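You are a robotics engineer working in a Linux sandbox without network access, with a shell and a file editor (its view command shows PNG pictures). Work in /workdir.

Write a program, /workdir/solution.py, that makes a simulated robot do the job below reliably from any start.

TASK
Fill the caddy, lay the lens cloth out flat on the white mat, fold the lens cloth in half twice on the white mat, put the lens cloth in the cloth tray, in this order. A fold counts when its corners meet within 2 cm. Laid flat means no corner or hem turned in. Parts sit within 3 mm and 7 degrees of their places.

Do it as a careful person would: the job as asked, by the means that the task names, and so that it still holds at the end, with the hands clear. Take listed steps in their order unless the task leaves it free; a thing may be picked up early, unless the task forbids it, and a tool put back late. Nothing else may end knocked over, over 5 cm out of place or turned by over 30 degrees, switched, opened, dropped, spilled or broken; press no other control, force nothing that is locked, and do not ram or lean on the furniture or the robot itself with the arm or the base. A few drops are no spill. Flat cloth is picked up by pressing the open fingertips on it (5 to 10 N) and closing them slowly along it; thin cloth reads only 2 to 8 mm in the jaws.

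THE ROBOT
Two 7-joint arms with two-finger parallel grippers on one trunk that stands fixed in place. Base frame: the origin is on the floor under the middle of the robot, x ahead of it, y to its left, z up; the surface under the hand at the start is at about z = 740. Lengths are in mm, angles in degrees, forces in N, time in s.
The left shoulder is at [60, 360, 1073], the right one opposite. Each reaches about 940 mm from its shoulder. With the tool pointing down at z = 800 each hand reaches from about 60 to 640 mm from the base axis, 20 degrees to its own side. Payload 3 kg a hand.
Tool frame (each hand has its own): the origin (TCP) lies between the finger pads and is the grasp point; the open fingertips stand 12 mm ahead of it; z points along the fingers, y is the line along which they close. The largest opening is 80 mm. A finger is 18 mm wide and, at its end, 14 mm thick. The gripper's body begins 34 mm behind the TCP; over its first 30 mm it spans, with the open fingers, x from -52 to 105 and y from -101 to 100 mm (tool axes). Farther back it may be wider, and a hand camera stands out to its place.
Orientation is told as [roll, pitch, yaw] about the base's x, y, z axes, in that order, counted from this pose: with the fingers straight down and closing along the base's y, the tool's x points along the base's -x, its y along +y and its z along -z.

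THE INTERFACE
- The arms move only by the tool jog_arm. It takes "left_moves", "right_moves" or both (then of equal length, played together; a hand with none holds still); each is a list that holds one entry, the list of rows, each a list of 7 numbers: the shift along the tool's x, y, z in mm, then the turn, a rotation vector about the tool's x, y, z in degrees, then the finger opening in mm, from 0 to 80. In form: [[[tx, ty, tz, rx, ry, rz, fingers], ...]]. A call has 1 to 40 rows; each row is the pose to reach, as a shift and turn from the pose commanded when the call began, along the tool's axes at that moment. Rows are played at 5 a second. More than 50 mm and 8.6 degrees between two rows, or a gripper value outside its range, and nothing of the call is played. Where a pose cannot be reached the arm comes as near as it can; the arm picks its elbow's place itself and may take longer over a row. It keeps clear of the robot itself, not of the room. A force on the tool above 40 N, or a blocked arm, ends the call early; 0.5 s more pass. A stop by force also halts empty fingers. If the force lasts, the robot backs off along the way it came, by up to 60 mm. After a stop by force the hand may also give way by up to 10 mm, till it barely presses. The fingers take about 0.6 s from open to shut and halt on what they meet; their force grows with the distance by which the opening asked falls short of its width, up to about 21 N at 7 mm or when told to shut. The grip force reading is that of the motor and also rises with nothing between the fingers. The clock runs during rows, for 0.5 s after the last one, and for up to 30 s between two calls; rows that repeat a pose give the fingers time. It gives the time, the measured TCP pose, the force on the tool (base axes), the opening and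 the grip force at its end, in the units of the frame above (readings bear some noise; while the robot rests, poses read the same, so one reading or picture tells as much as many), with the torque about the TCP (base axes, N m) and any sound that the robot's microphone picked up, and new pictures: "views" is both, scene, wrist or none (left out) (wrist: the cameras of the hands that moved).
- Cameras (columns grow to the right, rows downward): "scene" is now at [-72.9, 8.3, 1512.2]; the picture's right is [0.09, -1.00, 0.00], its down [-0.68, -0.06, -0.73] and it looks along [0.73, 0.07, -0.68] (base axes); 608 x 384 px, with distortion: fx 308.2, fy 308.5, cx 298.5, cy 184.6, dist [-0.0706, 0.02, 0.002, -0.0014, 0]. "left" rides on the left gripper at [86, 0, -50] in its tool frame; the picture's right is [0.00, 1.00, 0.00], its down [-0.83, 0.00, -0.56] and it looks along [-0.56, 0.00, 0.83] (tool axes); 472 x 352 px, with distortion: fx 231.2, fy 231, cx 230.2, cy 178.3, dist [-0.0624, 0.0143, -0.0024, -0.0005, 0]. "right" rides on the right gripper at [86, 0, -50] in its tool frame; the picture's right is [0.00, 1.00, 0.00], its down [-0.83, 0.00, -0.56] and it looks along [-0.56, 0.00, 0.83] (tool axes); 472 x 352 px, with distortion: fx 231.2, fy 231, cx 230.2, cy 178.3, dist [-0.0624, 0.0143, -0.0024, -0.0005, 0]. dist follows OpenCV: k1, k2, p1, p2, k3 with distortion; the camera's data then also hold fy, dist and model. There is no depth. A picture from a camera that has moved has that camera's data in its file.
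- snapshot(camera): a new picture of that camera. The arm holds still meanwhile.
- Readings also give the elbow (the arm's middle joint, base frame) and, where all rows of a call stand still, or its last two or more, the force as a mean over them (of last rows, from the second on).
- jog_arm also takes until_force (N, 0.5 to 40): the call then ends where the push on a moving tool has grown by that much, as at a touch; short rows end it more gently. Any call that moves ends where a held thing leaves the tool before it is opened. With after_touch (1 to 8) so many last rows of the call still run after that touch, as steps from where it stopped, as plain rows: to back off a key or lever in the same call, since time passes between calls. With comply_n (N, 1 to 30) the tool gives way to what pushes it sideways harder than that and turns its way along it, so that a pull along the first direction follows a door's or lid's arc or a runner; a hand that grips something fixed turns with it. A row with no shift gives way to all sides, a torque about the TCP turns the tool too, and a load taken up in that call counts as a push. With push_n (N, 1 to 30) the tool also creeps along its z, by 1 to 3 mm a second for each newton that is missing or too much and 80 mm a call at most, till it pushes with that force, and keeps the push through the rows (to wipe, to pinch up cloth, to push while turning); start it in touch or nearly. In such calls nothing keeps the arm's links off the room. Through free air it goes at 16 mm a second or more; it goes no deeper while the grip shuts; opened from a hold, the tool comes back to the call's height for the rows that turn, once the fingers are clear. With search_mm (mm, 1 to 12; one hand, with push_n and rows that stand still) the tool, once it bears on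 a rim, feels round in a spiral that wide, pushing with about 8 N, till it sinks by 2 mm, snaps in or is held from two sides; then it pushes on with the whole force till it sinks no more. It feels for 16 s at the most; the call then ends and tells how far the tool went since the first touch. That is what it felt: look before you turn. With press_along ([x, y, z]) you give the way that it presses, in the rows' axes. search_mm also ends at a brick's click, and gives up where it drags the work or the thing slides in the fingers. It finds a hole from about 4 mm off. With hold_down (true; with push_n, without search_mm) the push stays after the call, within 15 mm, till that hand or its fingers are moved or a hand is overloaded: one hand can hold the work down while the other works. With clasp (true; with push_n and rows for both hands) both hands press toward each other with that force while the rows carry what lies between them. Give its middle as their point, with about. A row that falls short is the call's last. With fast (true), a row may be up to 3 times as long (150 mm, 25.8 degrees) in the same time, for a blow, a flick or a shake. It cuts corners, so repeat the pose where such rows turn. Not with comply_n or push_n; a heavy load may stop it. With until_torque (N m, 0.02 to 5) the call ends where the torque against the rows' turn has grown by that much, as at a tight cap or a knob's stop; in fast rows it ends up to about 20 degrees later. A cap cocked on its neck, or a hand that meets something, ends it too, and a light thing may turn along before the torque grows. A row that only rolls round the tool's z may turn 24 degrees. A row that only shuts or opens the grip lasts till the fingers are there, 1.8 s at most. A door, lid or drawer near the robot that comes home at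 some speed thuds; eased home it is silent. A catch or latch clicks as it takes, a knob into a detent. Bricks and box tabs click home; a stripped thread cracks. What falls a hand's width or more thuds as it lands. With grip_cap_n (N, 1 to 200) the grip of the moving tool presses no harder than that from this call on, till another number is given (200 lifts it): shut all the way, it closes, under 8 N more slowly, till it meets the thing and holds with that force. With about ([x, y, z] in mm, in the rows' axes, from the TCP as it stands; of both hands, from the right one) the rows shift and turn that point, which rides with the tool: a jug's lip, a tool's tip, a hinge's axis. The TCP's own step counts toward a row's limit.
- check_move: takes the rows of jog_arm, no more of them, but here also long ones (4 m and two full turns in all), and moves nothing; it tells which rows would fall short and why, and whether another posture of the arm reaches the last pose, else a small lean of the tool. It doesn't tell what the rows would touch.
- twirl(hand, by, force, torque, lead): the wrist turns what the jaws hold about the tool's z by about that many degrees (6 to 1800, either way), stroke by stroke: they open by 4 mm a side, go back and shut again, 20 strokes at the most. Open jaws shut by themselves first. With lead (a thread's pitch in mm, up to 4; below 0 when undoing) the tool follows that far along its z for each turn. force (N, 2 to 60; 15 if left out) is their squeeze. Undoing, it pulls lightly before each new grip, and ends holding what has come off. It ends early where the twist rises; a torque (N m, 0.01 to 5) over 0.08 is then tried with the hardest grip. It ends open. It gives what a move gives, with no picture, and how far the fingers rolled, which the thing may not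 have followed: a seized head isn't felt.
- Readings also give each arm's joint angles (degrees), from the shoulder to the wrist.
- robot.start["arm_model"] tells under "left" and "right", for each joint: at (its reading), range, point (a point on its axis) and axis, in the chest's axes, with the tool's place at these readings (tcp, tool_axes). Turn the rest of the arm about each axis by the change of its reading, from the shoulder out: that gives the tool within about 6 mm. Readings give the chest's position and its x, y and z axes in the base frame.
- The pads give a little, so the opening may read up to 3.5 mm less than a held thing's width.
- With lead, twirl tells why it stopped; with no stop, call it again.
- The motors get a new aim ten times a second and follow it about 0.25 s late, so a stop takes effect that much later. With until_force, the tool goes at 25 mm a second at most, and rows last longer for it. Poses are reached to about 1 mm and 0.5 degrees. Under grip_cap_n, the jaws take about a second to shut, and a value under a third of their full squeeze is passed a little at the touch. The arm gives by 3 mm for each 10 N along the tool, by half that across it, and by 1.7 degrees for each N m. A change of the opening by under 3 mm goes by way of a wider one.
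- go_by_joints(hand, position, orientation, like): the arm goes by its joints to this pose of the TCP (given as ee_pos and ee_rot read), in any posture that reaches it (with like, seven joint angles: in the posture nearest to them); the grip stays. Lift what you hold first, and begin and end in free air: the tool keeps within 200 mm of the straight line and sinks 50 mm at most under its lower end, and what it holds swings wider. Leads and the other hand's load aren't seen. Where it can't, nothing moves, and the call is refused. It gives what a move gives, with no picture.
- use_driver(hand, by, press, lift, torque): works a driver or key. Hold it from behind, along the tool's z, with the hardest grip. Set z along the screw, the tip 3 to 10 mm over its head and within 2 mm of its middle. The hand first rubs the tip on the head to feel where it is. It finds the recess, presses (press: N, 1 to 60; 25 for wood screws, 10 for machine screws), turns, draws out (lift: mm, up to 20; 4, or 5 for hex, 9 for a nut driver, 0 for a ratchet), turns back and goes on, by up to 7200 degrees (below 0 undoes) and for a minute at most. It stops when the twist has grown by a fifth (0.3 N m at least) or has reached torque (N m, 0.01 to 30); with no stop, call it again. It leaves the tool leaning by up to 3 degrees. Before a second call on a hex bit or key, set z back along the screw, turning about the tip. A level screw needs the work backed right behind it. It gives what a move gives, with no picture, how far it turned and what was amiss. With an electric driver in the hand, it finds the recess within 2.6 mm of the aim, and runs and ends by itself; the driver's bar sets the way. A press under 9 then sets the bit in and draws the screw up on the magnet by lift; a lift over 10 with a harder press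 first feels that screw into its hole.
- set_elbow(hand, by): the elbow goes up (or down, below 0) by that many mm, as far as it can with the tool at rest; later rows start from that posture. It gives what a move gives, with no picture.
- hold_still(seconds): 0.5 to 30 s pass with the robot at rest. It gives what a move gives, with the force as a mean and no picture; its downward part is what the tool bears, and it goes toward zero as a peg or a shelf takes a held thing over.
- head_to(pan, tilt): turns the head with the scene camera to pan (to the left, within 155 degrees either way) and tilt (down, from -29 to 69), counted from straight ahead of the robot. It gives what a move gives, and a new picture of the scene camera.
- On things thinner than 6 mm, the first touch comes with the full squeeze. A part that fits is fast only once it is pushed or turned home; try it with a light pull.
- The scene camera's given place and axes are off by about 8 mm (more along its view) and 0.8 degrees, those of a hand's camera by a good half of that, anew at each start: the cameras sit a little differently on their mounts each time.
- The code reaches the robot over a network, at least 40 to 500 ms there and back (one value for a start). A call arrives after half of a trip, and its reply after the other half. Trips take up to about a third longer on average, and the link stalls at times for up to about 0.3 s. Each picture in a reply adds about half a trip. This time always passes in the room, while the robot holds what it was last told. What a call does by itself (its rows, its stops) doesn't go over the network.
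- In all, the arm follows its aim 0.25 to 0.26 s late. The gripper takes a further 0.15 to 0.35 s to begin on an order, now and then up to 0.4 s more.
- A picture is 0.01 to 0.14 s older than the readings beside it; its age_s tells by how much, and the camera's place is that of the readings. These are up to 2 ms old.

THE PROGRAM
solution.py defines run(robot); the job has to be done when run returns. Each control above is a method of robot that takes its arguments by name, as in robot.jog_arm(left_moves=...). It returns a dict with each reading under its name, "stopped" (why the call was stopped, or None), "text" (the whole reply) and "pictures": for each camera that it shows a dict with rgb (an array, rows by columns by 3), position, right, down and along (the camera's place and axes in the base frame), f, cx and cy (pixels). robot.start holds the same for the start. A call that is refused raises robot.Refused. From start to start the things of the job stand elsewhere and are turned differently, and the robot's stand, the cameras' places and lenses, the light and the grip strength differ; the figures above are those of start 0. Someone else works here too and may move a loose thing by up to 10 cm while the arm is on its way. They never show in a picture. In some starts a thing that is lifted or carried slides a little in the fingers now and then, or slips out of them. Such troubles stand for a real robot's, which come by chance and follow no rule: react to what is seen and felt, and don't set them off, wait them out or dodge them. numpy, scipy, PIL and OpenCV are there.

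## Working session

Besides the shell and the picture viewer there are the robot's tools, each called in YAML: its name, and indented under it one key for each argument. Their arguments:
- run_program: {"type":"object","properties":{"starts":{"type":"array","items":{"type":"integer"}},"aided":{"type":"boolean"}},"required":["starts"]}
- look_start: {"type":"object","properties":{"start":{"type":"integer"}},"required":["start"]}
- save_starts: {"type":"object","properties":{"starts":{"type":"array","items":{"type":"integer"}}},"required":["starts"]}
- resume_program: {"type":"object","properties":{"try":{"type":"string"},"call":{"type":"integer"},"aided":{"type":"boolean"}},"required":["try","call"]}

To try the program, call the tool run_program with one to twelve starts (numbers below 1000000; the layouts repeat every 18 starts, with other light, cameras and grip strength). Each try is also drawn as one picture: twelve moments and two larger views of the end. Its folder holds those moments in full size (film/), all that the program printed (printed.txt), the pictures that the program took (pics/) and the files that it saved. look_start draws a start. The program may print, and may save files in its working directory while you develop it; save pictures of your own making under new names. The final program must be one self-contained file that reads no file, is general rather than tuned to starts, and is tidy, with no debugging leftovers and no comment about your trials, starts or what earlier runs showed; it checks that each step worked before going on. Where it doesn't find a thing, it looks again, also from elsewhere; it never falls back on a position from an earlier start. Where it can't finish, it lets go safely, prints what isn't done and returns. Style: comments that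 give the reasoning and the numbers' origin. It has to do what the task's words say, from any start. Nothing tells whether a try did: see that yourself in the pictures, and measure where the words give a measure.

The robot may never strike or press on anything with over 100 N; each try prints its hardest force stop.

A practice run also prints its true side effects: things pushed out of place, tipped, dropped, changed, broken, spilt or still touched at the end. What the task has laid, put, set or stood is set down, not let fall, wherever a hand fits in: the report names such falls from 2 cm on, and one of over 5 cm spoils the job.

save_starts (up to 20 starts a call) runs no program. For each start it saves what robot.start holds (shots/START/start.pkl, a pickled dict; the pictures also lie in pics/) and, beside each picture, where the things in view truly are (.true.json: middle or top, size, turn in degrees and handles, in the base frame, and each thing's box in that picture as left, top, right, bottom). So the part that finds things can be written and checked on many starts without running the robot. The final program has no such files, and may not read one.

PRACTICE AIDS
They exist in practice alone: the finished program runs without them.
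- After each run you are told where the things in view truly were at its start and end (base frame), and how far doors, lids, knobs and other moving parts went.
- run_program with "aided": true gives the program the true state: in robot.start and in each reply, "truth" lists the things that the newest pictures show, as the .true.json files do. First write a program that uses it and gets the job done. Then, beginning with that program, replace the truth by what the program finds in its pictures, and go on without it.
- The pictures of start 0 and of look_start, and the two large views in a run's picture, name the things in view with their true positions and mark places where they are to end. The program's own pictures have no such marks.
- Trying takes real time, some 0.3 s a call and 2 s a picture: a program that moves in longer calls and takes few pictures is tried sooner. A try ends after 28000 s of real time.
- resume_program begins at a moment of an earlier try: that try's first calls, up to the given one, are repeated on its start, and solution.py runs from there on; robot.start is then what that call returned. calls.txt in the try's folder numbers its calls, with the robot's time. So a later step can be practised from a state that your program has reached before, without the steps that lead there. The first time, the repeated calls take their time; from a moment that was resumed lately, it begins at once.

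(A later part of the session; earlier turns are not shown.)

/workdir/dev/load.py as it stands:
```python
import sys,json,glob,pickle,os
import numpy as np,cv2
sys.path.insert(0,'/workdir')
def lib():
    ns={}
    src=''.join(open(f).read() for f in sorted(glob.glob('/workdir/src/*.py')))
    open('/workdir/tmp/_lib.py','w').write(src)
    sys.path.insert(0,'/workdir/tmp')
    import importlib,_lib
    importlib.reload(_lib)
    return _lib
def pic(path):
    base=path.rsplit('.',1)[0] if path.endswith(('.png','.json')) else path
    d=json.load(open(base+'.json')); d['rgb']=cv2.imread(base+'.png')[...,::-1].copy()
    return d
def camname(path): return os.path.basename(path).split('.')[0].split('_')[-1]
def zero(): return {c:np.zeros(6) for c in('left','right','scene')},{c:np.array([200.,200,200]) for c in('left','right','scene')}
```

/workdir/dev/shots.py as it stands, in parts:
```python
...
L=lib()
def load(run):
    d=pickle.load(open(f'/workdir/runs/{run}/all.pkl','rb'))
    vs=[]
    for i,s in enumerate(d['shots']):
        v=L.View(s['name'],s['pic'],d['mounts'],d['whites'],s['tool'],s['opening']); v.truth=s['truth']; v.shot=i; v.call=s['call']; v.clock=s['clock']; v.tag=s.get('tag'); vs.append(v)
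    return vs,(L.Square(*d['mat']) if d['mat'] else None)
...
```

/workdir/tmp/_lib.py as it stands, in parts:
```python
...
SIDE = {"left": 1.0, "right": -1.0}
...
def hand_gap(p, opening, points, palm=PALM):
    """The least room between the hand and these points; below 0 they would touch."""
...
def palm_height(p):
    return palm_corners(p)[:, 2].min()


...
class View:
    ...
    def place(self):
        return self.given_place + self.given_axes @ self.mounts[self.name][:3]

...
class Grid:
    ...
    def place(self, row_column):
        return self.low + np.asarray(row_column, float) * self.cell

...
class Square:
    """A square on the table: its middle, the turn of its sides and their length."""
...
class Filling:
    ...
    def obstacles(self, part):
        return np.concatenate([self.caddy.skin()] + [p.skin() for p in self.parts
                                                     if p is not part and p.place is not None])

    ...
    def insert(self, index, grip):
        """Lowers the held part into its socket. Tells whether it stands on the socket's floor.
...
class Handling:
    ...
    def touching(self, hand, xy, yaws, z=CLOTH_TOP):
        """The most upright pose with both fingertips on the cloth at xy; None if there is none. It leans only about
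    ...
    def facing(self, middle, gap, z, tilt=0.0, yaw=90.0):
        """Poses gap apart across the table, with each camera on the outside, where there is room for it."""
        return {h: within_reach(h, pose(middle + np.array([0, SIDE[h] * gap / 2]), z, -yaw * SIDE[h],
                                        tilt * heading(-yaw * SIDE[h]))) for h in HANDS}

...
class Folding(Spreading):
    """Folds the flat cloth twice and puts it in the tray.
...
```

```bash
cd /workdir && cat src/00_head.py src/10_arms.py src/50_bench.py; cat dev/mk.sh dev/cl.py dev/full.py
```

```text
"""Fill the lens-cleaning caddy, lay the lens cloth flat on the mat, fold it twice and put it in its tray.

Lengths are in mm, angles in degrees, forces in N, places in the base frame.
"""
import contextlib
import itertools

import cv2
import numpy as np
from scipy import ndimage
from scipy.optimize import least_squares, minimize
from scipy.spatial.distance import cdist
from scipy.spatial.transform import Rotation


class Trouble(Exception):
    """A step that cannot be finished."""


def unit(v):
    v = np.asarray(v, float)
    return v / max(np.linalg.norm(v), 1e-9)


def heading(degrees):
    return np.array([np.cos(np.radians(degrees)), np.sin(np.radians(degrees))])


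def azimuth(v):
    return float(np.degrees(np.arctan2(v[1], v[0])))


def wrap(degrees, period=360.0):
    return (degrees + period / 2) % period - period / 2


def left_of(v):
    return np.array([-v[1], v[0]])


def dist(a, b):
    return float(np.linalg.norm(np.asarray(a, float) - np.asarray(b, float)))


# ---------------------------------------------------------------------------------------------- arms
#
# A pose is [x, y, z, yaw, lean_x, lean_y]: the tool points down, is turned by yaw about the vertical, and its
# fingers then swing toward the lean vector by that vector's length. The hand camera looks toward the azimuth
# "yaw" and the fingers close across it. Yaw is never wrapped, so straight lines between poses wind the wrist
# in a known way.

HANDS = ("left", "right")
SIDE = {"left": 1.0, "right": -1.0}
OTHER = {"left": "right", "right": "left"}
SHOULDER = {h: np.array([60.0, 360.0 * SIDE[h], 1073.0]) for h in HANDS}
DOWN = np.diag([-1.0, 1.0, -1.0])
TIP = 12.0              # the fingertips stand this far ahead of the TCP
# Sections of a finger from its tip back: tool z, half its width, and how far its inner and outer faces lie outside
# the pad's plane. The tip's figures are the task's, the flare behind the pad was read from the hand cameras.
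FINGER = ((12.0, 9.0, 0.0, 14.0), (-9.0, 9.0, 0.0, 16.0), (-34.0, 11.0, 6.0, 30.0))
PALM = ((-52.0, 105.0), (-101.0, 101.0), (-200.0, -34.0))      # the task's figures, taken on up to the wrist
# Within that box the hand is a flat body and, as the pictures show, a narrow bracket with the camera.
BODY, BRACKET = ((-52.0, 52.0), *PALM[1:]), (PALM[0], (-28.0, 28.0), PALM[2])
# From the arm model: shoulder to wrist centre at full stretch, and the wrist centre's offsets from the TCP.
STRETCH, WRIST_BACK, WRIST_ASIDE = 719.0, 207.0, 88.0
# The last joint turns from -209 to 119, so yaw may differ this much from the arm's own azimuth (left arm;
# the right one is its mirror image). 20 degrees are kept in hand, since the elbow's place shifts the limit.
YAW_RANGE = (-189.0, 99.0)


def pose(xy, z, yaw=0.0, lean=(0.0, 0.0)):
    return np.array([xy[0], xy[1], z, yaw, lean[0], lean[1]], float)


def shifted(p, x=0.0, y=0.0, z=0.0):
    return p + [x, y, z, 0, 0, 0]


def at_height(p, z):
    return shifted(p, z=z - p[2])


def swing(lean):
    return Rotation.from_rotvec([lean[1], -lean[0], 0.0], degrees=True).as_matrix()


def axes(p):
    """The tool's x, y and z as columns."""
    c, s = heading(p[3])
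    return swing(p[4:]) @ np.array([[c, -s, 0], [s, c, 0], [0, 0, 1]]) @ DOWN


def pose_of(position, rotation, near_yaw):
    z = rotation[:, 2]
    lean = unit(z[:2]) * np.degrees(np.arccos(np.clip(-z[2], -1, 1)))
    yaw = azimuth((swing(lean).T @ rotation @ DOWN)[:, 0])
    return np.array([*position, near_yaw + wrap(yaw - near_yaw), *lean])


def tipped(p, pivot, toward, degrees):
    """The pose turned about a pivot, so that what stood upright leans that way."""
    turn = swing(-degrees * np.asarray(toward))
    return pose_of(pivot + turn @ (p[:3] - pivot), turn @ axes(p), p[3])


def spun(p, pivot, degrees):
    """The pose turned about the vertical through a pivot."""
    return pose(pivot + turned(p[:2] - pivot, degrees), p[2], p[3] + degrees, turned(p[4:], degrees))


def on_edge(xy, z, yaw, lean):
    """The pose that has the fingertips' low edge at this point, or their middle if they are level."""
    p = pose(xy, z, yaw, lean)
    tool = axes(p)
    return shifted(p, *-(tool @ [-FINGER[0][1] * np.sign(round(tool[2, 0], 2)), 0, TIP]))


def outward(hand, xy):
    return unit(np.asarray(xy[:2]) - SHOULDER[hand][:2])


def spare_reach(hand, p):
    """How much farther the arm could stretch at this pose; below 0 it falls short."""
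    z = axes(p)[:, 2]
    to_shoulder = SHOULDER[hand] - (p[:3] - WRIST_BACK * z)
    along = to_shoulder @ z
    return STRETCH - np.hypot(along, np.linalg.norm(to_shoulder - along * z) - WRIST_ASIDE)


def yaw_room(hand, p):
    """Degrees left before the wrist's stop."""
    turn = SIDE[hand] * (p[3] - azimuth(outward(hand, p)))
    return min(turn - YAW_RANGE[0], YAW_RANGE[1] - turn)


def within_reach(hand, p, spare=15.0, most=70.0):
    """The pose, leaned outward just as far as the reach needs."""
    q = p.copy()
    while spare_reach(hand, q) < spare and np.linalg.norm(q[4:]) < most:
        q[4:] += outward(hand, q)
    return q


def hand_gap(p, opening, points, palm=PALM):
    """The least room between the hand and these points; below 0 they would touch."""
    q = (points - p[:3]) @ axes(p)
    heights, half, inner, outer = np.array(FINGER[::-1]).T
    x, y, z = abs(q[:, 0]), abs(q[:, 1]) - opening / 2, q[:, 2]
    fingers = [x - np.interp(z, heights, half), np.interp(z, heights, inner) - y, y - np.interp(z, heights, outer),
               z - TIP]
    low, high = np.array(palm).T
    return float(min(np.max(fingers, 0).min(), np.maximum(low - q, q - high).max(1).min()))


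def palm_corners(p):
    return p[:3] + np.array(list(itertools.product(*PALM))) @ axes(p).T


def palm_height(p):
    return palm_corners(p)[:, 2].min()


class Arms:
    """Moves the hands through poses and keeps the newest readings."""

    def __init__(self, robot):
        self.robot = robot
        self.reply = robot.start
        self.aim = {h: np.zeros(6) for h in HANDS}
        self.opening = {h: float(np.clip(robot.start[h + "_gripper_width"], 0, 80)) for h in HANDS}
        self.sync(HANDS)

    def measured(self, hand):
        rotation = Rotation.from_euler("xyz", self.reply[hand + "_ee_rot"], degrees=True).as_matrix() @ DOWN
        return pose_of(self.reply[hand + "_ee_pos"], rotation, self.aim[hand][3])

    def width(self, hand):
        return self.reply[hand + "_gripper_width"]

    def force(self, hand):
        return np.array(self.reply[hand + "_force"], float)

    def move(self, ways, step=45.0, turn=8.0, rest=0, **options):
        """ways: for each hand a list of poses, or of (pose, opening); both lists are played in step.

        step and turn are the most that a row may shift and turn, rest the number of rows that stand still at
        the end. Tells whether the way was played to its end.
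        """
        rows = {h: [(self.aim[h], self.opening[h])] for h in ways}
        for leg in zip(*ways.values()):
            goals = {h: w if isinstance(w, tuple) else (w, rows[h][-1][1]) for h, w in zip(ways, leg)}
            gaps = {h: goals[h][0] - rows[h][-1][0] for h in ways}
            count = max(max(np.linalg.norm(d[:3]) / step, (abs(d[3]) + np.linalg.norm(d[4:])) / turn, 1)
                        for d in gaps.values())
            count = int(np.ceil(count - 1e-6))
            for h in ways:
                start = rows[h][-1][0]
                rows[h] += [(start + gaps[h] * (i + 1) / count, goals[h][1]) for i in range(count)]
        return self.play({h: r[1:] + r[-1:] * rest for h, r in rows.items()}, **options)

    def play(self, rows, **options):
        """Plays (pose, opening) rows, in as many calls as it takes."""
        while any(rows.values()):
            moves = {h: self._relative(h, r[:40]) for h, r in rows.items()}
            count = min(len(m) for m in moves.values())
            self.reply = self.robot.jog_arm(**{h + "_moves": [m[:count]] for h, m in moves.items()}, **options)
            for h in rows:
                goal, self.opening[h] = rows[h][count - 1]
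                self.aim[h] = goal.copy()
                # After a stop, a push or a pose out of reach the robot aims at where the tool has got to.
                astray = dist(self.measured(h)[:3], goal[:3]) > 12
                if self.reply["stopped"] or "push_n" in options or astray:
                    self.aim[h] = self.measured(h)
            if self.reply["stopped"]:
                return False
            rows = {h: r[count:] for h, r in rows.items()}
        return True

    def _relative(self, hand, rows):
        """Rows in the tool's axes, as far as a rotation vector tells them without doubt (under a half turn)."""
        start, base, out = self.aim[hand], axes(self.aim[hand]), []
        for p, opening in rows:
            turn = Rotation.from_matrix(base.T @ axes(p)).as_rotvec(degrees=True)
            if np.linalg.norm(turn) > 165:
                break
            out.append([float(v) for v in (*(base.T @ (p[:3] - start[:3])), *turn, np.clip(opening, 0, 80))])
        return out

    def go(self, hand, *way, **options):
        return self.move({hand: list(way)}, **options)

    def trim(self, hand, goal):
        """Takes out what is left between the resting tool and the goal."""
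        for _ in range(2):
            now = self.measured(hand)
            if dist(now[:3], goal[:3]) < 0.4 and dist(now[3:], goal[3:]) < 0.4:
                break
            self.aim[hand] = now
            self.go(hand, goal, rest=2)
        self.aim[hand] = goal.copy()

    def sync(self, hands):
        """Takes the aim from the readings. After a push they agree only once the tool is in free air again."""
        for hand in hands:
            self.aim[hand] = self.measured(hand)

    def grip(self, openings, rows=3, **options):
        """Sets the fingers of one hand or of both, with the tool standing still."""
        return self.play({h: [(self.aim[h], w)] * rows for h, w in openings.items()}, **options)

    def set_posture(self, hand, slack):
        """Swings the elbow to 20 degrees outside its top place, if it has wandered off by more than slack.

        Left to itself it drifts with each turn of the hand, till a joint is at its stop or, with the hands side by
        side, the forearms touch. Both arms read alike when they stand as mirror images.
        """
        bearing = -SIDE[hand] * azimuth(outward(hand, self.aim[hand]))
        like = [bearing - 20, 35.0, 22.0, 100.0, -20.0, 50.0, bearing + 20 + SIDE[hand] * self.aim[hand][3]]
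        if np.abs(np.subtract(self.reply[hand + "_joint angles"], like))[[0, 2]].max() > slack:
            with contextlib.suppress(self.robot.Refused):
                self.reply = self.robot.go_by_joints(hand=hand, position=list(self.reply[hand + "_ee_pos"]),
                                                     orientation=list(self.reply[hand + "_ee_rot"]),
                                                     like=[float(a) for a in like])
                self.sync([hand])

    def wait(self, seconds):
        self.reply = self.robot.hold_still(seconds=seconds)


# ------------------------------------------------------------------------------------------ the bench

class Bench:
    """What all steps share: the arms, the cameras, the mat and the tray."""

    def __init__(self, robot):
        self.robot, self.arms = robot, Arms(robot)
        self.mounts = {name: np.zeros(6) for name in (*HANDS, "scene")}
        self.whites = {name: np.full(3, 200.0) for name in self.mounts}
        self.mat, self.tray, self.first_views = None, None, []
        self.obstacles = np.zeros((0, 3))       # points on the filled caddy

    @property
    def edge(self):
        return self.mat.middle[0] - 220

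    def look(self, name):
        picture = self.robot.snapshot(camera=name)["pictures"][name]
        hand = (self.arms.measured(name), self.arms.width(name)) if name in HANDS else ()
        return View(name, picture, self.mounts, self.whites, *hand)

    def rest_pose(self, hand):
        """Beside the table's front corner, where the arm hides nothing from the head."""
        return pose((400, 650 * SIDE[hand]), 1050)

    def park(self, *hands):
        self.arms.move({h: [at_height(self.arms.aim[h], max(self.arms.aim[h][2], 950)), self.rest_pose(h)]
                        for h in hands})

    def ground(self, xy):
        return MAT_TOP if self.mat.beyond(xy) < 0 else TABLE

    def survey(self):
        """Finds the mat, and learns from it where the cameras truly sit and how they show white."""
        self.arms.move({h: [(self.rest_pose(h), 80)] for h in HANDS})
        for head in (None, (0, 43), (30, 43), (-30, 43)):
            if head:
                self.robot.head_to(pan=head[0], tilt=head[1])
            scene = self.look("scene")
            from_head = find_mat([scene])
            if from_head is None:
                continue
            views = [scene] + self.mat_views(from_head)
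            from_hands = find_mat(views[1:])
            if from_hands is not None:
                for name in self.whites:
                    self.whites[name] = mat_white([v for v in views if v.name == name], from_hands)
                self.mat = calibrate(views, {"scene": from_head, "left": from_hands, "right": from_hands})
                self.tray = find_tray(views)
                if self.mat is not None and self.tray is not None:
                    self.first_views = views
                    return
            self.park(*HANDS)
        raise Trouble("the white mat and the tray were not found")

    def mat_views(self, mat):
        """Each hand looks at the mat from its side and from the front; the left, which needs the finest aim for
        the caddy, looks across it the other way too."""
        def over(hand, ahead, aside, z, yaw):
            return within_reach(hand, pose(mat.middle + [ahead, aside * SIDE[hand]], z, yaw * SIDE[hand]))

        views = []
        for place in ((-80, 190, 970, -90), (-140, 220, 1000, 0)):
            self.arms.move({h: [over(h, *place)] for h in HANDS}, rest=4)
            views += [self.look(h) for h in HANDS]
        across = over("left", -50, 40, 960, 75 + azimuth(outward("left", mat.middle)))
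        self.arms.move({"left": [across], "right": [self.rest_pose("right")]}, rest=4)
        return views + [self.look("left")]

#!/bin/bash
cd /workdir; cat $(ls src/*.py | grep -v 99_) dev/dbg.py dev/log.py "$@" > solution.py; python3 -c "import py_compile;py_compile.compile('solution.py',doraise=True)" && python3 -m pyflakes solution.py 2>/dev/null | head

# ---- cloth experiment helpers
def tc(truth):
    t=truth_of({'truth':truth},'lens cloth')
    if not t: return ''
    c=np.array(t['own_corners'],float); d=cdist(c,c)
    return f"TRUE {[[int(x) for x in q[:2]] for q in c]} sides {[int(d[i,i-1]) for i in range(4)]} max {d.max():.0f} top {t['top_z']:.0f} open {t['lies_open']}"
def desc(s,tag=''):
    if not s.found: return log(tag,'no shape')
    log(f'[{_CLOCK[0]:.0f}s c{_CLOCK[1]}] {tag} shot {len(_SHOTS)-1} a{s.share:.3f} at',s.middle.round().astype(int).tolist(),f't{s.turn:.0f}',s.size.round().astype(int).tolist(),f'blunt {s.blunt():.0f} hems {len(s.hems())}','' if s.whole else 'PART',tc(_SHOTS[-1]['truth']))
_fi=Handling.find
def _fi2(self,near):
    s=_fi(self,near); desc(s,'SEE'); return s
Handling.find=_fi2
_ht=hanging_tip
def hanging_tip(views,top):
    r=_ht(views,top)
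    t=truth_of({'truth':views[-1].truth},'lens cloth'); log(f'  tip shot {len(_SHOTS)-1}',r and r[0].round().astype(int).tolist(),t and [int(x) for x in min(t['own_corners'],key=lambda c:c[2])])
    return r
_ca=Handling.carry
def _ca2(self,ways,**k):
    _ca(self,ways,**k)
    for h,w in ways.items():
        g=w[-1][0] if isinstance(w[-1],tuple) else w[-1]; e=self.arms.measured(h)-g
        if np.abs(e).max()>9: log(f'   c{_CLOCK[1]} off',h,g.round().astype(int).tolist(),e.round().astype(int).tolist(),[int(a) for a in self.arms.reply[h+'_joint angles']])
Handling.carry=_ca2
_pi=Handling.pinch
def _pi2(self,takes,*a,**k):
    try: _pi(self,takes,*a,**k)
    finally: log(f'  c{_CLOCK[1]} pinch',*[f'{h[0]} {self.arms.measured(h).round().astype(int).tolist()} w{self.arms.width(h)}' for h in takes])
Handling.pinch=_pi2
def _mark(cls,*names):
    for n in names:
        def mk(f,n=n):
            def g(self,*a,**k):
                log(f'  > {n} c{_CLOCK[1]}')
                try: return f(self,*a,**k)
                except Mishap as e: log(f'  MISHAP c{_CLOCK[1]} in {n}:',e,[self.arms.width(h) for h in HANDS]); raise
            return g
        setattr(cls,n,mk(getattr(cls,n)))
_mark(Spreading,'gather','hold_diagonal','hold_neighbours','take_hem','lay_home','slide'); _mark(Folding,'fold_first','fold_second','stow','slide_tray')
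trace(Spreading,'stretch')
def begin(robot):
    if 'left_ee_pos' not in robot.start: robot.start=robot.hold_still(seconds=.5)
    global _T0; _T0=time.time()
    return Bench(Spy(robot))
def corners_log(b,tag,ang=90,hand='right'):
    v=b.look(hand); t=truth_of({'truth':v.truth},'lens cloth')
    if not t: log(tag,'no truth'); return
    c=np.array(t['own_corners'],float); l=turned(c[:,:2]-c[:,:2].mean(0),-ang)
    log(tag,'shot',v.shot,'along',l[:,0].round().astype(int).tolist(),'across',l[:,1].round().astype(int).tolist(),'z',c[:,2].astype(int).tolist(),'max',round(cdist(c,c).max()),'top',t['top_z'],'at',c[:,:2].mean(0).round())

_ft=Folding.find_tray
def _ft2(self,*a):
    t=_ft(self,*a); q=truth_of({'truth':_SHOTS[-1]['truth']},'clean tray') or {}; log(f'  c{_CLOCK[1]} tray shot {len(_SHOTS)-1}',t.middle.round().tolist(),t.turn,'TRUE',{k:v for k,v in q.items() if k in ('top','middle','turn','turned_deg','turn_deg','yaw')}); return t
Folding.find_tray=_ft2
def run(robot):
    b=begin(robot)
    try:
        b.survey(); Filling(b).run(); log('filled',f'c{_CLOCK[1]} {_CLOCK[0]:.0f}s real {time.time()-_T0:.0f}')
        keep(dict(obstacles=b.obstacles,tray=(b.tray.middle,b.tray.turn)),'bench')
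        Folding(b).run(); log(f'DONE c{_CLOCK[1]} {_CLOCK[0]:.0f}s')
        b.park(*HANDS)
    except (Trouble,Mishap,robot.Refused) as e: log('TROUBLE',e); print('TROUBLE',e); b.look('left'); b.look('right'); b.look('scene')
    finally: save_all(b); log('real',round(time.time()-_T0))
```

```bash
cd /workdir && sed -n '/^class Spreading/,$p' old/src_0015/80_cloth.py | sed -n '/def spread/,/def gather/p;/def hem_grips/,$p'; cat dev/t_reach.py; cat dev/log.py | head -60
```

```text
    def spread(self, shape):
        """One step toward a flat cloth, chosen by how it lies. Gives where it lies then."""
        self.relays += 1
        for left, right, inward in sorted(shape.hems(), key=lambda hem: -hem[2][0]) if self.relays <= 4 else ():
            takes = self.hem_grips(left, right, inward)
            if abs(inward[0]) > 0.8 and all(p is not None for p in takes.values()):
                gap = self.take_hem(takes, inward)
                return self.lay_home(gap) if inward[0] > 0 else self.lay_away(gap, CLOTH_SIDE - self.FLAP - 18)
        self.relays = 0
        return self.lay_away(self.hold_neighbours(self.hold_diagonal(self.gather(shape))) - 4, CLOTH_SIDE - 25)

    def gather(self, shape):
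    def hem_grips(self, left, right, inward):
        """Pinches along a hem, 18 from the sides, where both fingertips are wholly on the cloth."""
        along = unit(right - left)
        return {h: self.touching(h, corner + self.FLAP * inward + 18 * SIDE[h] * along, [azimuth(along) + 90 - 90 * SIDE[h]])
                for h, corner in zip(HANDS, (left, right))}

    def take_hem(self, takes, inward):
        """Lifts the cloth by a hem wherever that lies. Gives the distance between the grips."""
        self.pinch(takes)
        gap = dist(*(p[:2] + TIP * axes(p)[:2, 2] for p in takes.values()))
        self.lift(HANDS, 80, 40 * inward)
        self.together(self.facing([self.place[0] - 60, self.place[1]], gap, 1040, 10), step=35)
        return gap

    def lay_away(self, gap, depth):
        """Lays the cloth, which hangs depth low, away from the robot, with the trailing hem 25 inside the mat."""
        start = self.mat.middle + [25 - self.mat.side / 2, 0]

        def station(x, z, tilt=10):
            return self.facing(start + [x, 0], gap, MAT_TOP + z, tilt)

        end = next((x for x in range(220, 150, -5) if all(self.fits(*pair) for pair in station(x, 45, 5).items())), 150)
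        self.together(station(0, depth + 45), rest=3)
        self.together(station(0, depth + 8), station(60, depth - 25), station(end - 15, 100), station(end, 45, 5),
                      step=30, rest=1)
        self.release(HANDS)
        return start + [110, 0]

    def lay_home(self, gap, retreat=40.0, high=72.0, force=5.0):
        """Lays the cloth in its place. Both hems have to trail as they touch down: the far one while the hands come
        toward the robot, the flap while they go back again. The slack that this leaves is then drawn out."""
        depth = CLOTH_SIDE - self.FLAP - 30 + TIP

        def station(x, z):
            return self.facing([x, self.place[1]], gap, MAT_TOP + z)

        far = self.place[0] + CLOTH_SIDE / 2
        far += next((x for x in range(25, -10, -5) if all(self.fits(*pair) for pair in station(far + x, depth).items())), -10)
        turn = far - depth + 12
        self.together(station(far, depth + 40), step=30, rest=4)
        self.together(station(far, depth + 6), station(far - 50, depth - 28), station(turn, high), step=20, rest=2)
        self.together(station(turn + retreat * 0.3, 50), station(turn + retreat, 17), step=10, rest=1)
        self.holding = set()
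        self.arms.sync(HANDS)
        # The outer fingertip takes the flap along as the hand opens, then both slide on.
        end = self.place[0] - CLOTH_SIDE / 2 + self.FLAP - turn - retreat
        rows = [(0, 0)] * 3 + [(-max(w - 16, 0) / 2, w) for w in range(6, 61, 6)]
        rows += [(x, 60) for x in np.linspace(-26, end, 12)] + [(end, 60)]
        self.check(self.arms.play({h: [(shifted(self.arms.aim[h], x), w) for x, w in rows] for h in HANDS}, push_n=force))
        self.lift(HANDS, 60, step=25)
        return self.place
import sys,pickle; sys.path.insert(0,'/workdir/dev')
from shots import *
class B: pass
for run in ('079_start0','079_start3','079_start13','079_start1'):
    d=pickle.load(open(f'/workdir/runs/{run}/all.pkl','rb')); k=pickle.load(open(f'/workdir/runs/{run}/bench.pkl','rb'))
    b=B(); b.arms=None; b.mat=L.Square(*d['mat']); b.obstacles=k['obstacles']; b.tray=L.Square(*k['tray'],190)
    f=L.Folding(b); y=f.place[1]
    pin=max(x for x in range(650,900,5) if all(f.touching(h,np.array([x,y+L.SIDE[h]*120]),[-90*L.SIDE[h]]) is not None for h in L.HANDS))
    end=max(x for x in range(650,900,5) if all(f.fits(h,p) for h,p in f.facing(np.array([x,y]),240,L.MAT_TOP+45,5).items()))
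    pull=max(x for x in range(750,950,5) if f.touching(f.near_hand,np.array([x,y]),[0,-180*L.SIDE[f.near_hand]]) is not None)
    two=max(x for x in range(700,950,5) if all(f.touching(h,np.array([x,y+L.SIDE[h]*115]),f.far_yaws(h,np.array([x,y+L.SIDE[h]*115]))) is not None for h in L.HANDS))
    print(b.mat.middle.round(),'pinch',pin,'end',end,'pull',pull,'two',two)

_LOG=open('log.txt','w')
def log(*a):
    print(*a,file=_LOG); _LOG.flush()
def fmt(v):
    if isinstance(v,np.ndarray): return str(np.round(v,1).tolist()) if v.size<=12 else f'<{v.shape}>'
    if isinstance(v,(float,np.floating)): return f'{v:.2f}'
    if isinstance(v,(list,tuple)): return '('+', '.join(fmt(x) for x in v[:8])+')'
    if isinstance(v,dict): return '{'+', '.join(f'{k}:{fmt(x)}' for k,x in v.items())+'}'
    if hasattr(v,'name'): return str(v.name)
    return str(v)[:60]
_CLOCK=[0,0]; _CAP=[2000,1e9]; _JOINTS=open('joints.txt','w')
def trace(cls,*names):
    for n in names:
        def mk(f,n=n):
            def g(self,*a,**k):
                r=f(self,*a,**k); log(f'[{_CLOCK[0]:.0f}s c{_CLOCK[1]}] {n}{fmt(a)} -> {fmt(r)}'); return r
            return g
        setattr(cls,n,mk(getattr(cls,n)))
class Spy:
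    def __init__(s,r): s._r=r; s.start=r.start; s.Refused=r.Refused; s.last=None
    def __getattr__(s,n):
        f=getattr(s._r,n)
        def g(**k):
            global _T0
            r=f(**k); _CLOCK[1]+=1; s.last=r
            if _CLOCK[1]==1: _T0=time.time()
            if isinstance(r,dict) and 'clock' in r:
                _CLOCK[0]=r['clock']
                if n!='snapshot': print(_CLOCK[1],round(r['clock']),n[:4],*[(np.round(r[h+'_ee_pos']).astype(int).tolist(),np.round(r[h+'_joint angles']).astype(int).tolist()) for h in HANDS],file=_JOINTS,flush=True)
                if time.time()-_T0>_CAP[0] or r['clock']>_CAP[1]: _CAP[0]=_CAP[1]=1e9; raise Trouble('dev time cap')
                if r.get('stopped') and 'as much as was asked' not in str(r['stopped']) : log(f'[{r["clock"]:.0f}s c{_CLOCK[1]}] !! {n} stopped: {r["stopped"]}')
                if r.get('sound'): log('   sound',r['sound'])
            return r
        return g
_look=Bench.look; _SHOTS=[]
def _look2(self,name):
    v=_look(self,name); r=self.robot.last
    _SHOTS.append(dict(name=name,pic=r['pictures'][name],tool=v.tool,opening=v.opening,truth=r.get('truth'),clock=_CLOCK[0],call=_CLOCK[1]))
    v.shot=len(_SHOTS)-1; v.truth=r.get('truth'); return v
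Bench.look=_look2
def save_all(bench):
    keep(dict(shots=_SHOTS,mounts=bench.mounts,whites=bench.whites,mat=bench.mat and (bench.mat.middle,bench.mat.turn,bench.mat.side)),'all')
```

```bash
cd /workdir && cat dev/brief.py; cat dev/tops.py; ls runs | tail -12; cat dev/rs.py | cut -c1-220 | head -30
```

```text
import sys,re
for run in sys.argv[1:]:
    print('==',run); t=open(f'/workdir/runs/{run}/log.txt').read()
    if '\nfilled' in t: t=t[t.index('\nfilled'):]
    line=''
    for l in t.split('\n'):
        l=l.replace(', ',',')
        m=re.match(r'\[(\d+)s c(\d+)\] SEE shot (\d+) a(\S+) at (\S+) t(\S+) (\S+) blunt (\d+) hems (\d) ?(PART)? ?(.*)',l)
        if m:
            if line: print(line)
            tr=re.search(r'sides (\S+) max (\d+) top (\d+)',m[11])
            line=f"c{m[2]} #{m[3]} a{m[4][1:4]} {m[5]} t{m[6]} {m[7]} b{m[8]} h{m[9]}{' PART' if m[10] else ''} "+(f"s{tr[1]} z{int(tr[3])-742}" if tr else '')
        elif l.startswith('  > '): line+=' >'+{'gather':'G','hold_diagonal':'D','hold_neighbours':'N','take_hem':'H','lay_away':'A','take_corners':'C','lay_home':'L','slide':'S'}.get(l.split()[1],l.split()[1])
        elif 'stretch(' in l: line+=' '+l.split('-> ')[1].split('.')[0]
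        elif 'MISHAP' in l: line+=' !'+re.sub(r'the |is not in |stopped in ','',l.split(': ',1)[1])[:22]
        elif l.startswith(('TROUBLE','DONE')): line+=' '+l
    print(line)
# top-down rectified crops with the true corners: tops.py cols RUN:ids ...
import sys; sys.path.insert(0,'/workdir/dev')
from shots import *
cols=int(sys.argv[1]); ims=[]
for a in sys.argv[2:]:
    run,ids=a.split(':'); vs,mat=load(run)
    for i in ids.split(','):
        v=vs[int(i)]; t=tr(v,'lens cloth'); c=np.array(t['own_corners']) if t else None
        mid=c[:,:2].mean(0) if t else mat.middle; n=280; k=1.45
        yy,xx=np.meshgrid(mid[1]+k*(n/2-np.arange(n)),mid[0]+k*(n/2-np.arange(n)))
        px=v.pixels(np.stack([xx,yy,np.full_like(xx,745)],-1)); im=np.clip(L.sample(v.rgb*215,px),0,255).astype(np.uint8)[...,::-1].copy()
        if t:
            for q in c:
                p=(int(n/2-(q[1]-mid[1])/k),int(n/2-(q[0]-mid[0])/k)); cv2.circle(im,p,3,(0,0,255),-1); cv2.putText(im,str(int(q[2]-742)),(p[0]+4,p[1]),0,.35,(255,0,0),1)
        cv2.putText(im,f'{run[-7:]} #{i} c{v.call}',(3,12),0,0.42,(0,0,0),1); ims.append(im)
sheet(ims,cols,'/workdir/tmp/a.png')
078_start3
078_start5
078_start8
078_start9
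079_start0
079_start1
079_start11
079_start13
079_start2
079_start3
079_start6
079_start9

_REST={'026_start16': ({'left': [5.965, -3.74, -4.088, -0.413, 0.325, -0.173], 'right': [0.003, 3.167, -1.528, -0.15, 0.297, 0.058], 'scene': [3.009, -2.056, 7.556, 0.297, 0.921, 0.218]}, {'left': [186.664, 189.113, 178.
def restore(b):
    f=b.robot.snapshot(camera='scene')['pictures']['scene']['f']
    mo,wh,mat,tray,cad,_=min(_REST.values(),key=lambda r:abs(r[5]-f))
    b.mounts.update({k:np.array(v) for k,v in mo.items()}); b.whites.update({k:np.array(v) for k,v in wh.items()})
    b.mat=Square(*mat); b.tray=Square(*tray); c=Caddy(np.array(cad[0]),cad[1]); parts=make_parts()
    for i,p in enumerate(parts): p.place,p.axes=lifted(c.socket(i),Caddy.FLOOR),np.eye(3)
    b.obstacles=np.concatenate([c.skin()]+[p.skin() for p in parts]); b.first_views=[b.look('scene')]
    for h in HANDS:
        if b.arms.width(h)<14: b.arms.opening[h]=0
```

```bash
cd /workdir && cat dev/shots.py | head -20; cat > dev/t_reach2.py <<'E'
import sys,pickle; sys.path.insert(0,'/workdir/dev')
from shots import *
class B: pass
for run in ('079_start0','079_start3','079_start13','079_start1'):
    d=pickle.load(open(f'/workdir/runs/{run}/all.pkl','rb')); k=pickle.load(open(f'/workdir/runs/{run}/bench.pkl','rb'))
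    b=B(); b.arms=None; b.mat=L.Square(*d['mat']); b.obstacles=k['obstacles']; b.tray=L.Square(*k['tray'],190)
    f=L.Folding(b); y=f.place[1]
    print(b.mat.middle.round(), b.obstacles.min(0).round(), b.obstacles.max(0).round())
    for tilt in (5,0,-6):
      for z in (45,30):
        out=[]
        for x in range(740,860,20):
            ps=f.facing(np.array([x,y]),244,L.MAT_TOP+z,tilt)
            out.append(f"{x}:"+'/'.join(f"{np.linalg.norm(p[4:]):.0f},{min(L.hand_gap(p,60,b.obstacles,part) for part in (L.BODY,L.BRACKET)):.0f},{L.palm_height(p)-742:.0f}" for h,p in ps.items()))
        print(' ',tilt,z,*out)
E
python3 dev/t_reach2.py
```

```text
import sys; sys.path.insert(0,'/workdir/dev')
from load import *
L=lib()
def load(run):
    d=pickle.load(open(f'/workdir/runs/{run}/all.pkl','rb'))
    vs=[]
    for i,s in enumerate(d['shots']):
        v=L.View(s['name'],s['pic'],d['mounts'],d['whites'],s['tool'],s['opening']); v.truth=s['truth']; v.shot=i; v.call=s['call']; v.clock=s['clock']; v.tag=s.get('tag'); vs.append(v)
    return vs,(L.Square(*d['mat']) if d['mat'] else None)
def tr(v,name):
    for t in v.truth or []:
        if t['name']==name: return t
def img(v,scale=1,label=None):
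    im=np.clip(v.raw,0,255).astype(np.uint8)[...,::-1].copy()
    if scale!=1: im=cv2.resize(im,None,fx=scale,fy=scale,interpolation=cv2.INTER_CUBIC if scale>1 else cv2.INTER_AREA)
    cv2.putText(im,label or f'{v.shot} {v.name} c{v.call}',(3,12),0,0.42,(0,255,255),1)
    return im
def dots(im,px,scale,col=(0,0,255),r=1):
    for p in np.reshape(px,(-1,2)): cv2.circle(im,(int(round((p[0]+.5)*scale-.5)),int(round((p[1]+.5)*scale-.5))),r,col,-1)
def sheet(ims,cols,out):
[740. 100.] [784. 309. 748.] [834. 532. 856.]
  5 45 740:5,19,70/5,293,70 760:5,4,70/5,293,70 780:5,4,70/5,293,70 800:5,4,70/8,292,60 820:5,4,70/13,289,46 840:6,2,66/19,286,29
  5 30 740:5,19,55/5,295,55 760:5,-1,55/5,295,55 780:5,-1,55/5,295,55 800:5,-1,55/8,293,43 820:5,-1,55/14,291,29 840:6,-1,48/20,288,12
  0 45 740:0,19,79/0,297,79 760:0,13,79/0,297,79 780:0,13,79/1,297,77 800:0,13,79/6,296,65 820:0,13,79/12,294,50 840:3,10,73/19,292,34
  0 30 740:0,19,64/0,297,64 760:0,3,64/0,297,64 780:0,3,64/1,297,62 800:0,3,64/7,296,47 820:0,3,64/13,295,33 840:3,3,58/20,293,16
  -6 45 740:6,24,73/6,296,73 760:6,24,73/6,296,73 780:6,24,73/6,297,70 800:6,24,73/9,297,62 820:6,24,73/14,297,54 840:7,20,67/20,296,40
  -6 30 740:6,19,58/6,294,58 760:6,9,58/6,294,58 780:6,9,58/6,296,53 800:6,9,58/9,297,47 820:6,9,58/14,297,39 840:7,6,51/21,296,20
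[740. 200.] [785. 408. 748.] [835. 631. 856.]
  5 45 740:5,20,70/6,292,67 760:5,4,70/10,288,52 780:5,4,70/16,283,37 800:5,4,70/23,276,20 820:5,4,70/32,267,-2 840:5,4,70/71,217,-77
  5 30 740:5,20,55/6,293,50 760:5,-0,55/11,290,35 780:5,-2,55/17,285,20 800:5,-2,55/24,279,2 820:5,-2,55/34,270,-21 840:5,-1,55/71,224,-92
  0 45 740:0,20,79/4,295,69 760:0,13,79/9,292,57 780:0,13,79/15,289,42 800:0,13,79/22,285,24 820:0,13,79/31,277,2 840:0,13,79/71,231,-75
  0 30 740:0,20,64/5,295,52 760:0,2,64/10,293,39 780:0,2,64/16,291,24 800:0,2,64/24,286,4 820:0,2,64/34,278,-20 840:0,2,64/71,237,-90
  -6 45 740:6,24,73/6,296,66 760:6,24,73/11,295,58 780:6,24,73/16,294,45 800:6,24,73/23,291,28 820:6,24,73/32,286,6 840:6,24,73/70,248,-71
  -6 30 740:6,20,58/7,296,50 760:6,9,58/11,296,43 780:6,9,58/17,294,28 800:6,9,58/25,291,8 820:6,9,58/34,286,-16 840:6,9,58/70,253,-86
[740. 250.] [781. 459. 748.] [833. 682. 856.]
  5 45 740:5,18,70/13,285,44 760:5,4,70/19,279,29 780:5,4,70/27,268,9 800:5,4,70/38,253,-17 820:5,4,70/71,212,-79 840:5,4,70/71,212,-79
  5 30 740:5,18,55/14,287,27 760:5,-1,55/21,280,9 780:5,-1,55/29,270,-11 800:5,-1,55/43,250,-43 820:5,-1,55/71,216,-94 840:5,-0,55/71,217,-94
  0 45 740:0,18,79/13,290,46 760:0,13,79/19,285,31 780:0,13,79/27,277,11 800:0,13,79/37,265,-13 820:0,13,79/70,218,-76 840:0,13,79/70,222,-76
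  0 30 740:0,18,64/14,291,28 760:0,3,64/20,287,13 780:0,3,64/28,279,-7 800:0,3,64/42,262,-39 820:0,3,64/70,222,-91 840:0,3,64/70,230,-91
  -6 45 740:6,24,73/14,294,49 760:6,24,73/20,291,32 780:6,24,73/27,285,14 800:6,24,73/38,275,-12 820:6,24,73/70,231,-73 840:6,24,73/70,239,-73
  -6 30 740:6,18,58/14,295,32 760:6,9,58/21,292,14 780:6,9,58/29,286,-6 800:6,9,58/43,272,-38 820:6,9,58/70,237,-88 840:6,9,58/70,245,-88
[ 739. -199.] [781.   9. 748.] [832. 232. 856.]
  5 45 740:11,19,52/5,292,70 760:16,2,37/5,292,70 780:23,-8,19/5,292,70 800:32,-13,-3/5,292,70 820:71,-23,-78/5,292,70 840:71,-27,-78/5,292,70
  5 30 740:12,19,34/5,294,55 760:17,2,19/5,294,55 780:24,-9,2/5,294,55 800:34,-17,-22/5,294,55 820:71,-24,-93/5,294,55 840:71,-28,-93/5,294,55
  0 45 740:10,19,54/0,296,79 760:16,4,39/0,296,79 780:23,-5,21/0,296,79 800:31,-9,2/0,296,79 820:70,-21,-75/0,296,79 840:70,-28,-75/0,296,79
  0 30 740:11,19,36/0,296,64 760:17,4,21/0,296,64 780:24,-7,4/0,296,64 800:34,-15,-21/0,296,64 820:70,-23,-90/0,296,64 840:70,-27,-90/0,296,64
  -6 45 740:11,21,57/6,295,73 760:17,13,42/6,295,73 780:23,2,24/6,295,73 800:32,-6,3/6,295,73 820:70,-19,-73/6,295,73 840:70,-26,-72/6,295,73
  -6 30 740:12,21,40/6,293,58 760:17,7,24/6,293,58 780:24,-4,7/6,293,58 800:34,-10,-17/6,293,58 820:70,-20,-88/6,293,58 840:70,-25,-87/6,293,58
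```

```bash
cd /workdir && cat > dev/t_reach3.py <<'E'
import sys,pickle; sys.path.insert(0,'/workdir/dev')
from shots import *
class B: pass
for run in ('079_start0','079_start3','079_start13','079_start1'):
    d=pickle.load(open(f'/workdir/runs/{run}/all.pkl','rb')); k=pickle.load(open(f'/workdir/runs/{run}/bench.pkl','rb'))
    b=B(); b.arms=None; b.mat=L.Square(*d['mat']); b.obstacles=k['obstacles']; b.tray=L.Square(*k['tray'],190)
    f=L.Folding(b); y=f.place[1]
    print(b.mat.middle.round(), f.place.round())
    for dy in (122,105):
        out=[]
        for x in range(720,820,15):
            ps={h:f.touching(h,np.array([x,y+L.SIDE[h]*dy]),[-90*L.SIDE[h]]) for h in L.HANDS}
            out.append(f"{x}:"+'/'.join('-' if p is None else f"{p[5]:.0f},{min(L.hand_gap(p,60,b.obstacles,part) for part in (L.BODY,L.BRACKET)):.0f}" for h,p in ps.items()))
        print(' ',dy,*out)
E
python3 dev/t_reach3.py; python3 dev/brief.py 079_start{0,1,2,3,6,9,11,13}
```

```text
[740. 100.] [725.  82.]
  122 720:0,36/0,297 735:0,24/0,297 750:0,9/0,297 765:-2,10/0,297 780:-2,10/0,297 795:-2,10/10,286 810:-2,10/-
  105 720:0,36/0,280 735:0,24/0,280 750:0,20/0,280 765:0,20/0,280 780:0,20/6,271 795:0,20/16,262 810:0,20/-
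[740. 200.] [725. 182.]
  122 720:0,37/0,296 735:0,25/4,287 750:0,10/12,283 765:-2,9/22,266 780:-2,9/- 795:-2,9/- 810:-2,9/-
  105 720:0,37/0,279 735:0,25/10,268 750:0,19/18,258 765:0,19/- 780:0,19/- 795:0,19/- 810:0,19/-
[740. 250.] [725. 233.]
  122 720:0,35/14,281 735:0,23/20,271 750:0,8/- 765:-2,9/- 780:-2,9/- 795:-2,9/- 810:-2,9/-
  105 720:0,35/18,258 735:0,23/- 750:0,20/- 765:0,20/- 780:0,20/- 795:0,20/- 810:0,20/-
[ 739. -199.] [ 725. -217.]
  122 720:-8,34/0,296 735:-16,19/0,296 750:-/0,296 765:-/0,296 780:-/0,296 795:-/0,296 810:-/0,296
  105 720:-14,34/0,279 735:-22,19/0,279 750:-/0,279 765:-/0,279 780:-/0,279 795:-/0,279 810:-/0,279
== 079_start0
c88 #33 a.19 [628,-221] t-29 [169,132] b84 h0 s[83,95,22,150] z60 >G >D !cloth fingers [1.7,0.0
c122 #42 a.28 [751,63] t-30 [211,147] b64 h0 s[13,96,112,3] z62 >G >D 378 >N 240 >L
c167 #52 a.57 [594,82] t-1 [194,261] b32 h1 s[245,190,246,210] z15 >S
c174 #53 a.83 [701,64] t5 [286,259] b52 h0 s[236,225,248,241] z22 >G >D !cloth fingers [1.9,0.0
c205 #62 a.21 [760,73] t-39 [191,132] b58 h0 s[44,102,138,24] z63 >G >D 272 280 275 !no two opposite corner
c264 #79 a.21 [730,73] t31 [126,168] b39 h0 s[151,120,61,14] z50 >G >D 365 >N 256 >L
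c307 #89 a.59 [591,86] t-1 [187,273] b39 h1 s[275,187,263,203] z6 >S
c314 #90 a.90 [723,82] t-0 [281,272] b21 h4 s[273,275,256,269] z9 >H 233 >L
c329 #91 a.71 [634,88] t2 [214,284] b23 h2 s[271,150,272,159] z15 >S
c336 #92 a.92 [726,82] t-1 [279,272] b18 h4 s[274,271,266,266] z10 >fold_first
c348 #93 a.46 [661,83] t-0 [141,276] b15 h2 s[274,2,276,4] z9 >fold_second TROUBLE dev time cap
== 079_start1
c86 #33 a.31 [585,-506] t-41 [236,145] b90 h0 s[206,100,75,201] z46 >G >D 376 >N 247 >L
c131 #43 a.54 [582,-233] t12 [191,267] b61 h1 s[267,204,237,194] z12 >S !row 13 (right hand): f !row 13 (right hand): f
c141 #45 a.63 [583,-236] t12 [226,267] b60 h1 s[271,206,229,187] z14 >G >D !cloth fingers [1.5,0.1
c184 #58 a.23 [682,-229] t23 [153,187] b61 h0 s[92,43,134,181] z50 >G >D 361 >N 227 >L
c228 #68 a.41 [566,-240] t10 [161,252] b63 h0 s[201,243,208,225] z29
c230 #69 a.45 [555,-243] t11 [180,251] b69 h0 s[201,243,208,225] z29 >G >D 376 >N 233 >L
c274 #79 a.36 [573,-262] t20 [163,242] b63 h0 s[234,198,172,175] z17
c276 #80 a.39 [566,-265] t21 [180,243] b79 h0 s[234,198,172,175] z17 >G >D !cloth fingers [1.1,2.3
c298 #85 a.17 [752,-192] t-33 [143,135] b35 h0 s[124,95,110,85] z58 >G >D 369 >N TROUBLE dev time cap
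== 079_start2
c92 #33 a.21 [628,-191] t8 [125,185] b71 h0 s[113,77,79,186] z70 >G >D 340 >N 217 >L
c135 #43 a.60 [614,103] t0 [226,256] b42 h0 s[261,204,210,232] z33
c138 #44 a.60 [612,103] t0 [226,256] b42 h0 s[261,204,210,232] z33 >G !cloth fingers [79.5,0.
c146 #45 a.61 [612,104] t1 [224,256] b40 h0 s[261,204,211,229] z33 >G !cloth fingers [79.5,0.
c154 #46 a.61 [611,104] t1 [222,256] b40 h0 s[263,204,208,227] z33 >G >D !cloth fingers [0.1,1.7
c185 #55 a.20 [736,74] t-45 [143,143] b50 h0 s[45,111,134,54] z57 >G >D 372 >N 238 >L
c230 #65 a.71 [608,106] t-3 [227,273] b40 h1 s[257,214,272,226] z7 >S
c237 #66 a.91 [726,82] t0 [280,272] b18 h4 s[261,265,273,266] z15 >H 238 >L
c251 #67 a.74 [635,94] t5 [225,292] b24 h2 s[267,202,269,223] z28 >S
c258 #68 a.90 [729,85] t1 [276,272] b16 h4 s[263,264,271,261] z17 >fold_first
c270 #69 a.46 [661,81] t1 [144,279] b16 h2 s[272,6,270,3] z10 >fold_second
c287 #70 a.24 [653,121] t5 [148,153] b43 h0 s[14,24,20,13] z27 >stow >slide_tray
c301 #73 a.24 [653,121] t4 [149,153] b44 h0 s[14,24,20,13] z27 >stow
c310 #74 a.23 [666,-218] t-43 [150,147] b35 h0 s[17,18,16,17] z38 >slide_tray DONE c320 765s
== 079_start3
c88 #33 a.31 [569,-99] t38 [151,210] b64 h0 s[159,83,68,138] z47 >G >D 381 >N 263 >L
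c132 #43 a.58 [591,211] t-2 [181,276] b37 h1 s[263,202,265,204] z7 >S !row 14 (left hand): fo !row 14 (left hand): fo
c142 #45 a.67 [596,207] t0 [214,268] b40 h1 s[261,196,266,209] z11 >G >D 375 >N 239 >L
c193 #57 a.59 [587,214] t4 [192,278] b54 h1 s[264,199,268,201] z5 >S !row 15 (left hand): fo !row 15 (left hand): fo
c201 #58 a.69 [606,212] t3 [230,267] b43 h1 s[261,201,269,212] z12 >G >D 360 >N 226 >L
c246 #68 a.65 [603,196] t1 [203,275] b39 h1 s[260,201,272,191] z6 >S !row 13 (left hand): fo !row 13 (left hand): fo
c254 #69 a.70 [609,198] t1 [221,272] b38 h1 s[254,210,274,195] z8 >G >D 371 >N 231 >L
c300 #79 a.70 [601,203] t9 [228,275] b68 h1 s[253,230,271,217] z7 >S
c307 #80 a.89 [724,188] t1 [283,266] b42 h3 s[258,246,268,275] z20 >H 228 >L
c322 #81 a.73 [638,192] t2 [220,283] b20 h2 s[258,182,269,177] z24 >S
c329 #82 a.91 [728,182] t0 [279,271] b21 h2 s[260,260,270,267] z13 >G >D TROUBLE dev time cap
== 079_start6
c91 #33 a.18 [602,-94] t-45 [199,109] b61 h0 s[87,88,54,166] z58 >G >D 303 375 >N !cloth fingers [0.0,2.1
c145 #48 a.49 [663,91] t-0 [195,384] b178 h1 s[271,237,246,268] z12 >G >D 366 >N 250 >L
c188 #58 a.62 [596,187] t-6 [200,274] b49 h1 s[208,270,207,260] z10 >S
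c195 #59 a.82 [696,171] t1 [293,259] b78 h1 s[274,258,228,251] z17 >G >D 397 >N 256 >L
c239 #69 a.54 [593,224] t4 [217,230] b50 h0 s[201,183,181,225] z17
c241 #70 a.56 [590,224] t4 [224,230] b51 h0 s[201,183,181,225] z17 >G >D 374 >N 234 >L
c285 #80 a.67 [594,221] t9 [226,276] b78 h1 s[273,199,246,230] z7 >S
c292 #81 a.88 [720,190] t-0 [281,268] b29 h4 s[272,275,259,255] z12 >H TROUBLE dev time cap
== 079_start9
c112 #42 a.21 [622,-91] t17 [137,194] b67 h0 s[122,86,96,203] z78 >G >D !cloth fingers [0.0,3.3
c143 #51 a.17 [685,167] t-10 [133,161] b62 h0 s[55,121,144,120] z66 >G >D 372 >N !cloth fingers [0.0,1.5
c191 #64 a.55 [603,75] t-35 [197,294] b118 h1 s[196,130,131,270] z34 >G >D 349 >N 252 >L
c235 #74 a.63 [597,205] t4 [198,273] b42 h1 s[205,256,198,265] z10 >S
c242 #75 a.91 [723,185] t-1 [278,274] b22 h4 s[256,258,272,257] z11 >H 237 >L
c255 #76 a.73 [632,189] t4 [223,288] b28 h2 s[184,261,144,261] z16 >S
c262 #77 a.86 [717,194] t-5 [279,269] b30 h3 s[249,243,273,255] z19 >G >D 376 >N 248 >L
c307 #87 a.72 [611,207] t1 [221,277] b37 h1 s[265,217,271,220] z7 >S
c314 #88 a.91 [724,186] t-1 [280,272] b16 h4 s[254,270,274,273] z12 >fold_first
c329 #89 a.46 [661,181] t0 [140,276] b14 h2 s[272,7,273,5] z9 >fold_second
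c346 #90 a.24 [658,211] t4 [144,152] b39 h0 s[12,17,12,13] z31 >stow >slide_tray TROUBLE dev time cap
== 079_start11
c86 #33 a.30 [588,-168] t-23 [225,166] b93 h0 s[132,75,119,109] z47 >G >D 374 >N 260 >L
c130 #43 a.53 [586,106] t1 [171,268] b33 h1 s[201,265,199,265] z9 >S !row 21 (left hand): fo !row 21 (left hand): fo
c140 #45 a.76 [621,106] t-5 [260,260] b40 h1 s[220,248,232,261] z7 >G >D !cloth fingers [1.9,0.0
c171 #54 a.20 [738,63] t-20 [160,144] b54 h0 s[83,77,35,139] z62 >G >D !cloth fingers [0.1,5.0
c202 #63 a.16 [679,111] t42 [128,157] b44 h0 s[83,111,105,140] z65 >G >D 369 >N 264 >L
c246 #73 a.58 [589,105] t-1 [188,271] b42 h1 s[268,215,253,205] z11 >S
c253 #74 a.87 [699,70] t5 [286,263] b27 h3 s[260,267,245,264] z14 >G >D !cloth fingers [0.0,1.9
c284 #83 a.16 [716,96] t2 [128,138] b43 h0 s[77,91,44,38] z63 >G >D 293 TROUBLE dev time cap
== 079_start13
c87 #33 a.28 [549,-60] t-45 [218,159] b102 h0 s[205,77,85,202] z50 >G >D 376 >N 262 >L
c131 #43 a.58 [589,258] t3 [188,273] b47 h1 s[194,262,200,265] z9 >S !row 16 (left hand): fo !row 16 (left hand): fo
c141 #45 a.68 [592,258] t2 [220,270] b53 h1 s[184,250,207,262] z13 >G >D 380 >N 241 >L
c191 #57 a.63 [601,246] t-2 [196,276] b32 h1 s[205,261,212,265] z9 >S !row 12 (left hand): fo !row 12 (left hand): fo
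c199 #58 a.67 [596,248] t1 [216,266] b44 h1 s[203,258,212,266] z9 >G >D 383 >N 267 >L
c253 #72 a.62 [595,251] t1 [190,279] b23 h2 s[271,140,275,145] z12 >S
c260 #73 a.65 [748,250] t-9 [219,268] b30 h1 s[252,145,271,145] z20 >G >D 389 >N 248 >L
c307 #84 a.32 [570,293] t0 [190,212] b148 h0 s[166,210,253,223] z17
c309 #85 a.31 [548,320] t43 [278,142] b121 h0 s[166,210,253,223] z17 >G >D 379 >N 254 >L
c354 #95 a.70 [596,265] t13 [245,274] b86 h1 s[199,275,243,258] z7 >S
c361 #96 a.86 [724,239] t0 [282,268] b64 h2 s[268,263,231,263] z15 >H TROUBLE dev time cap
```

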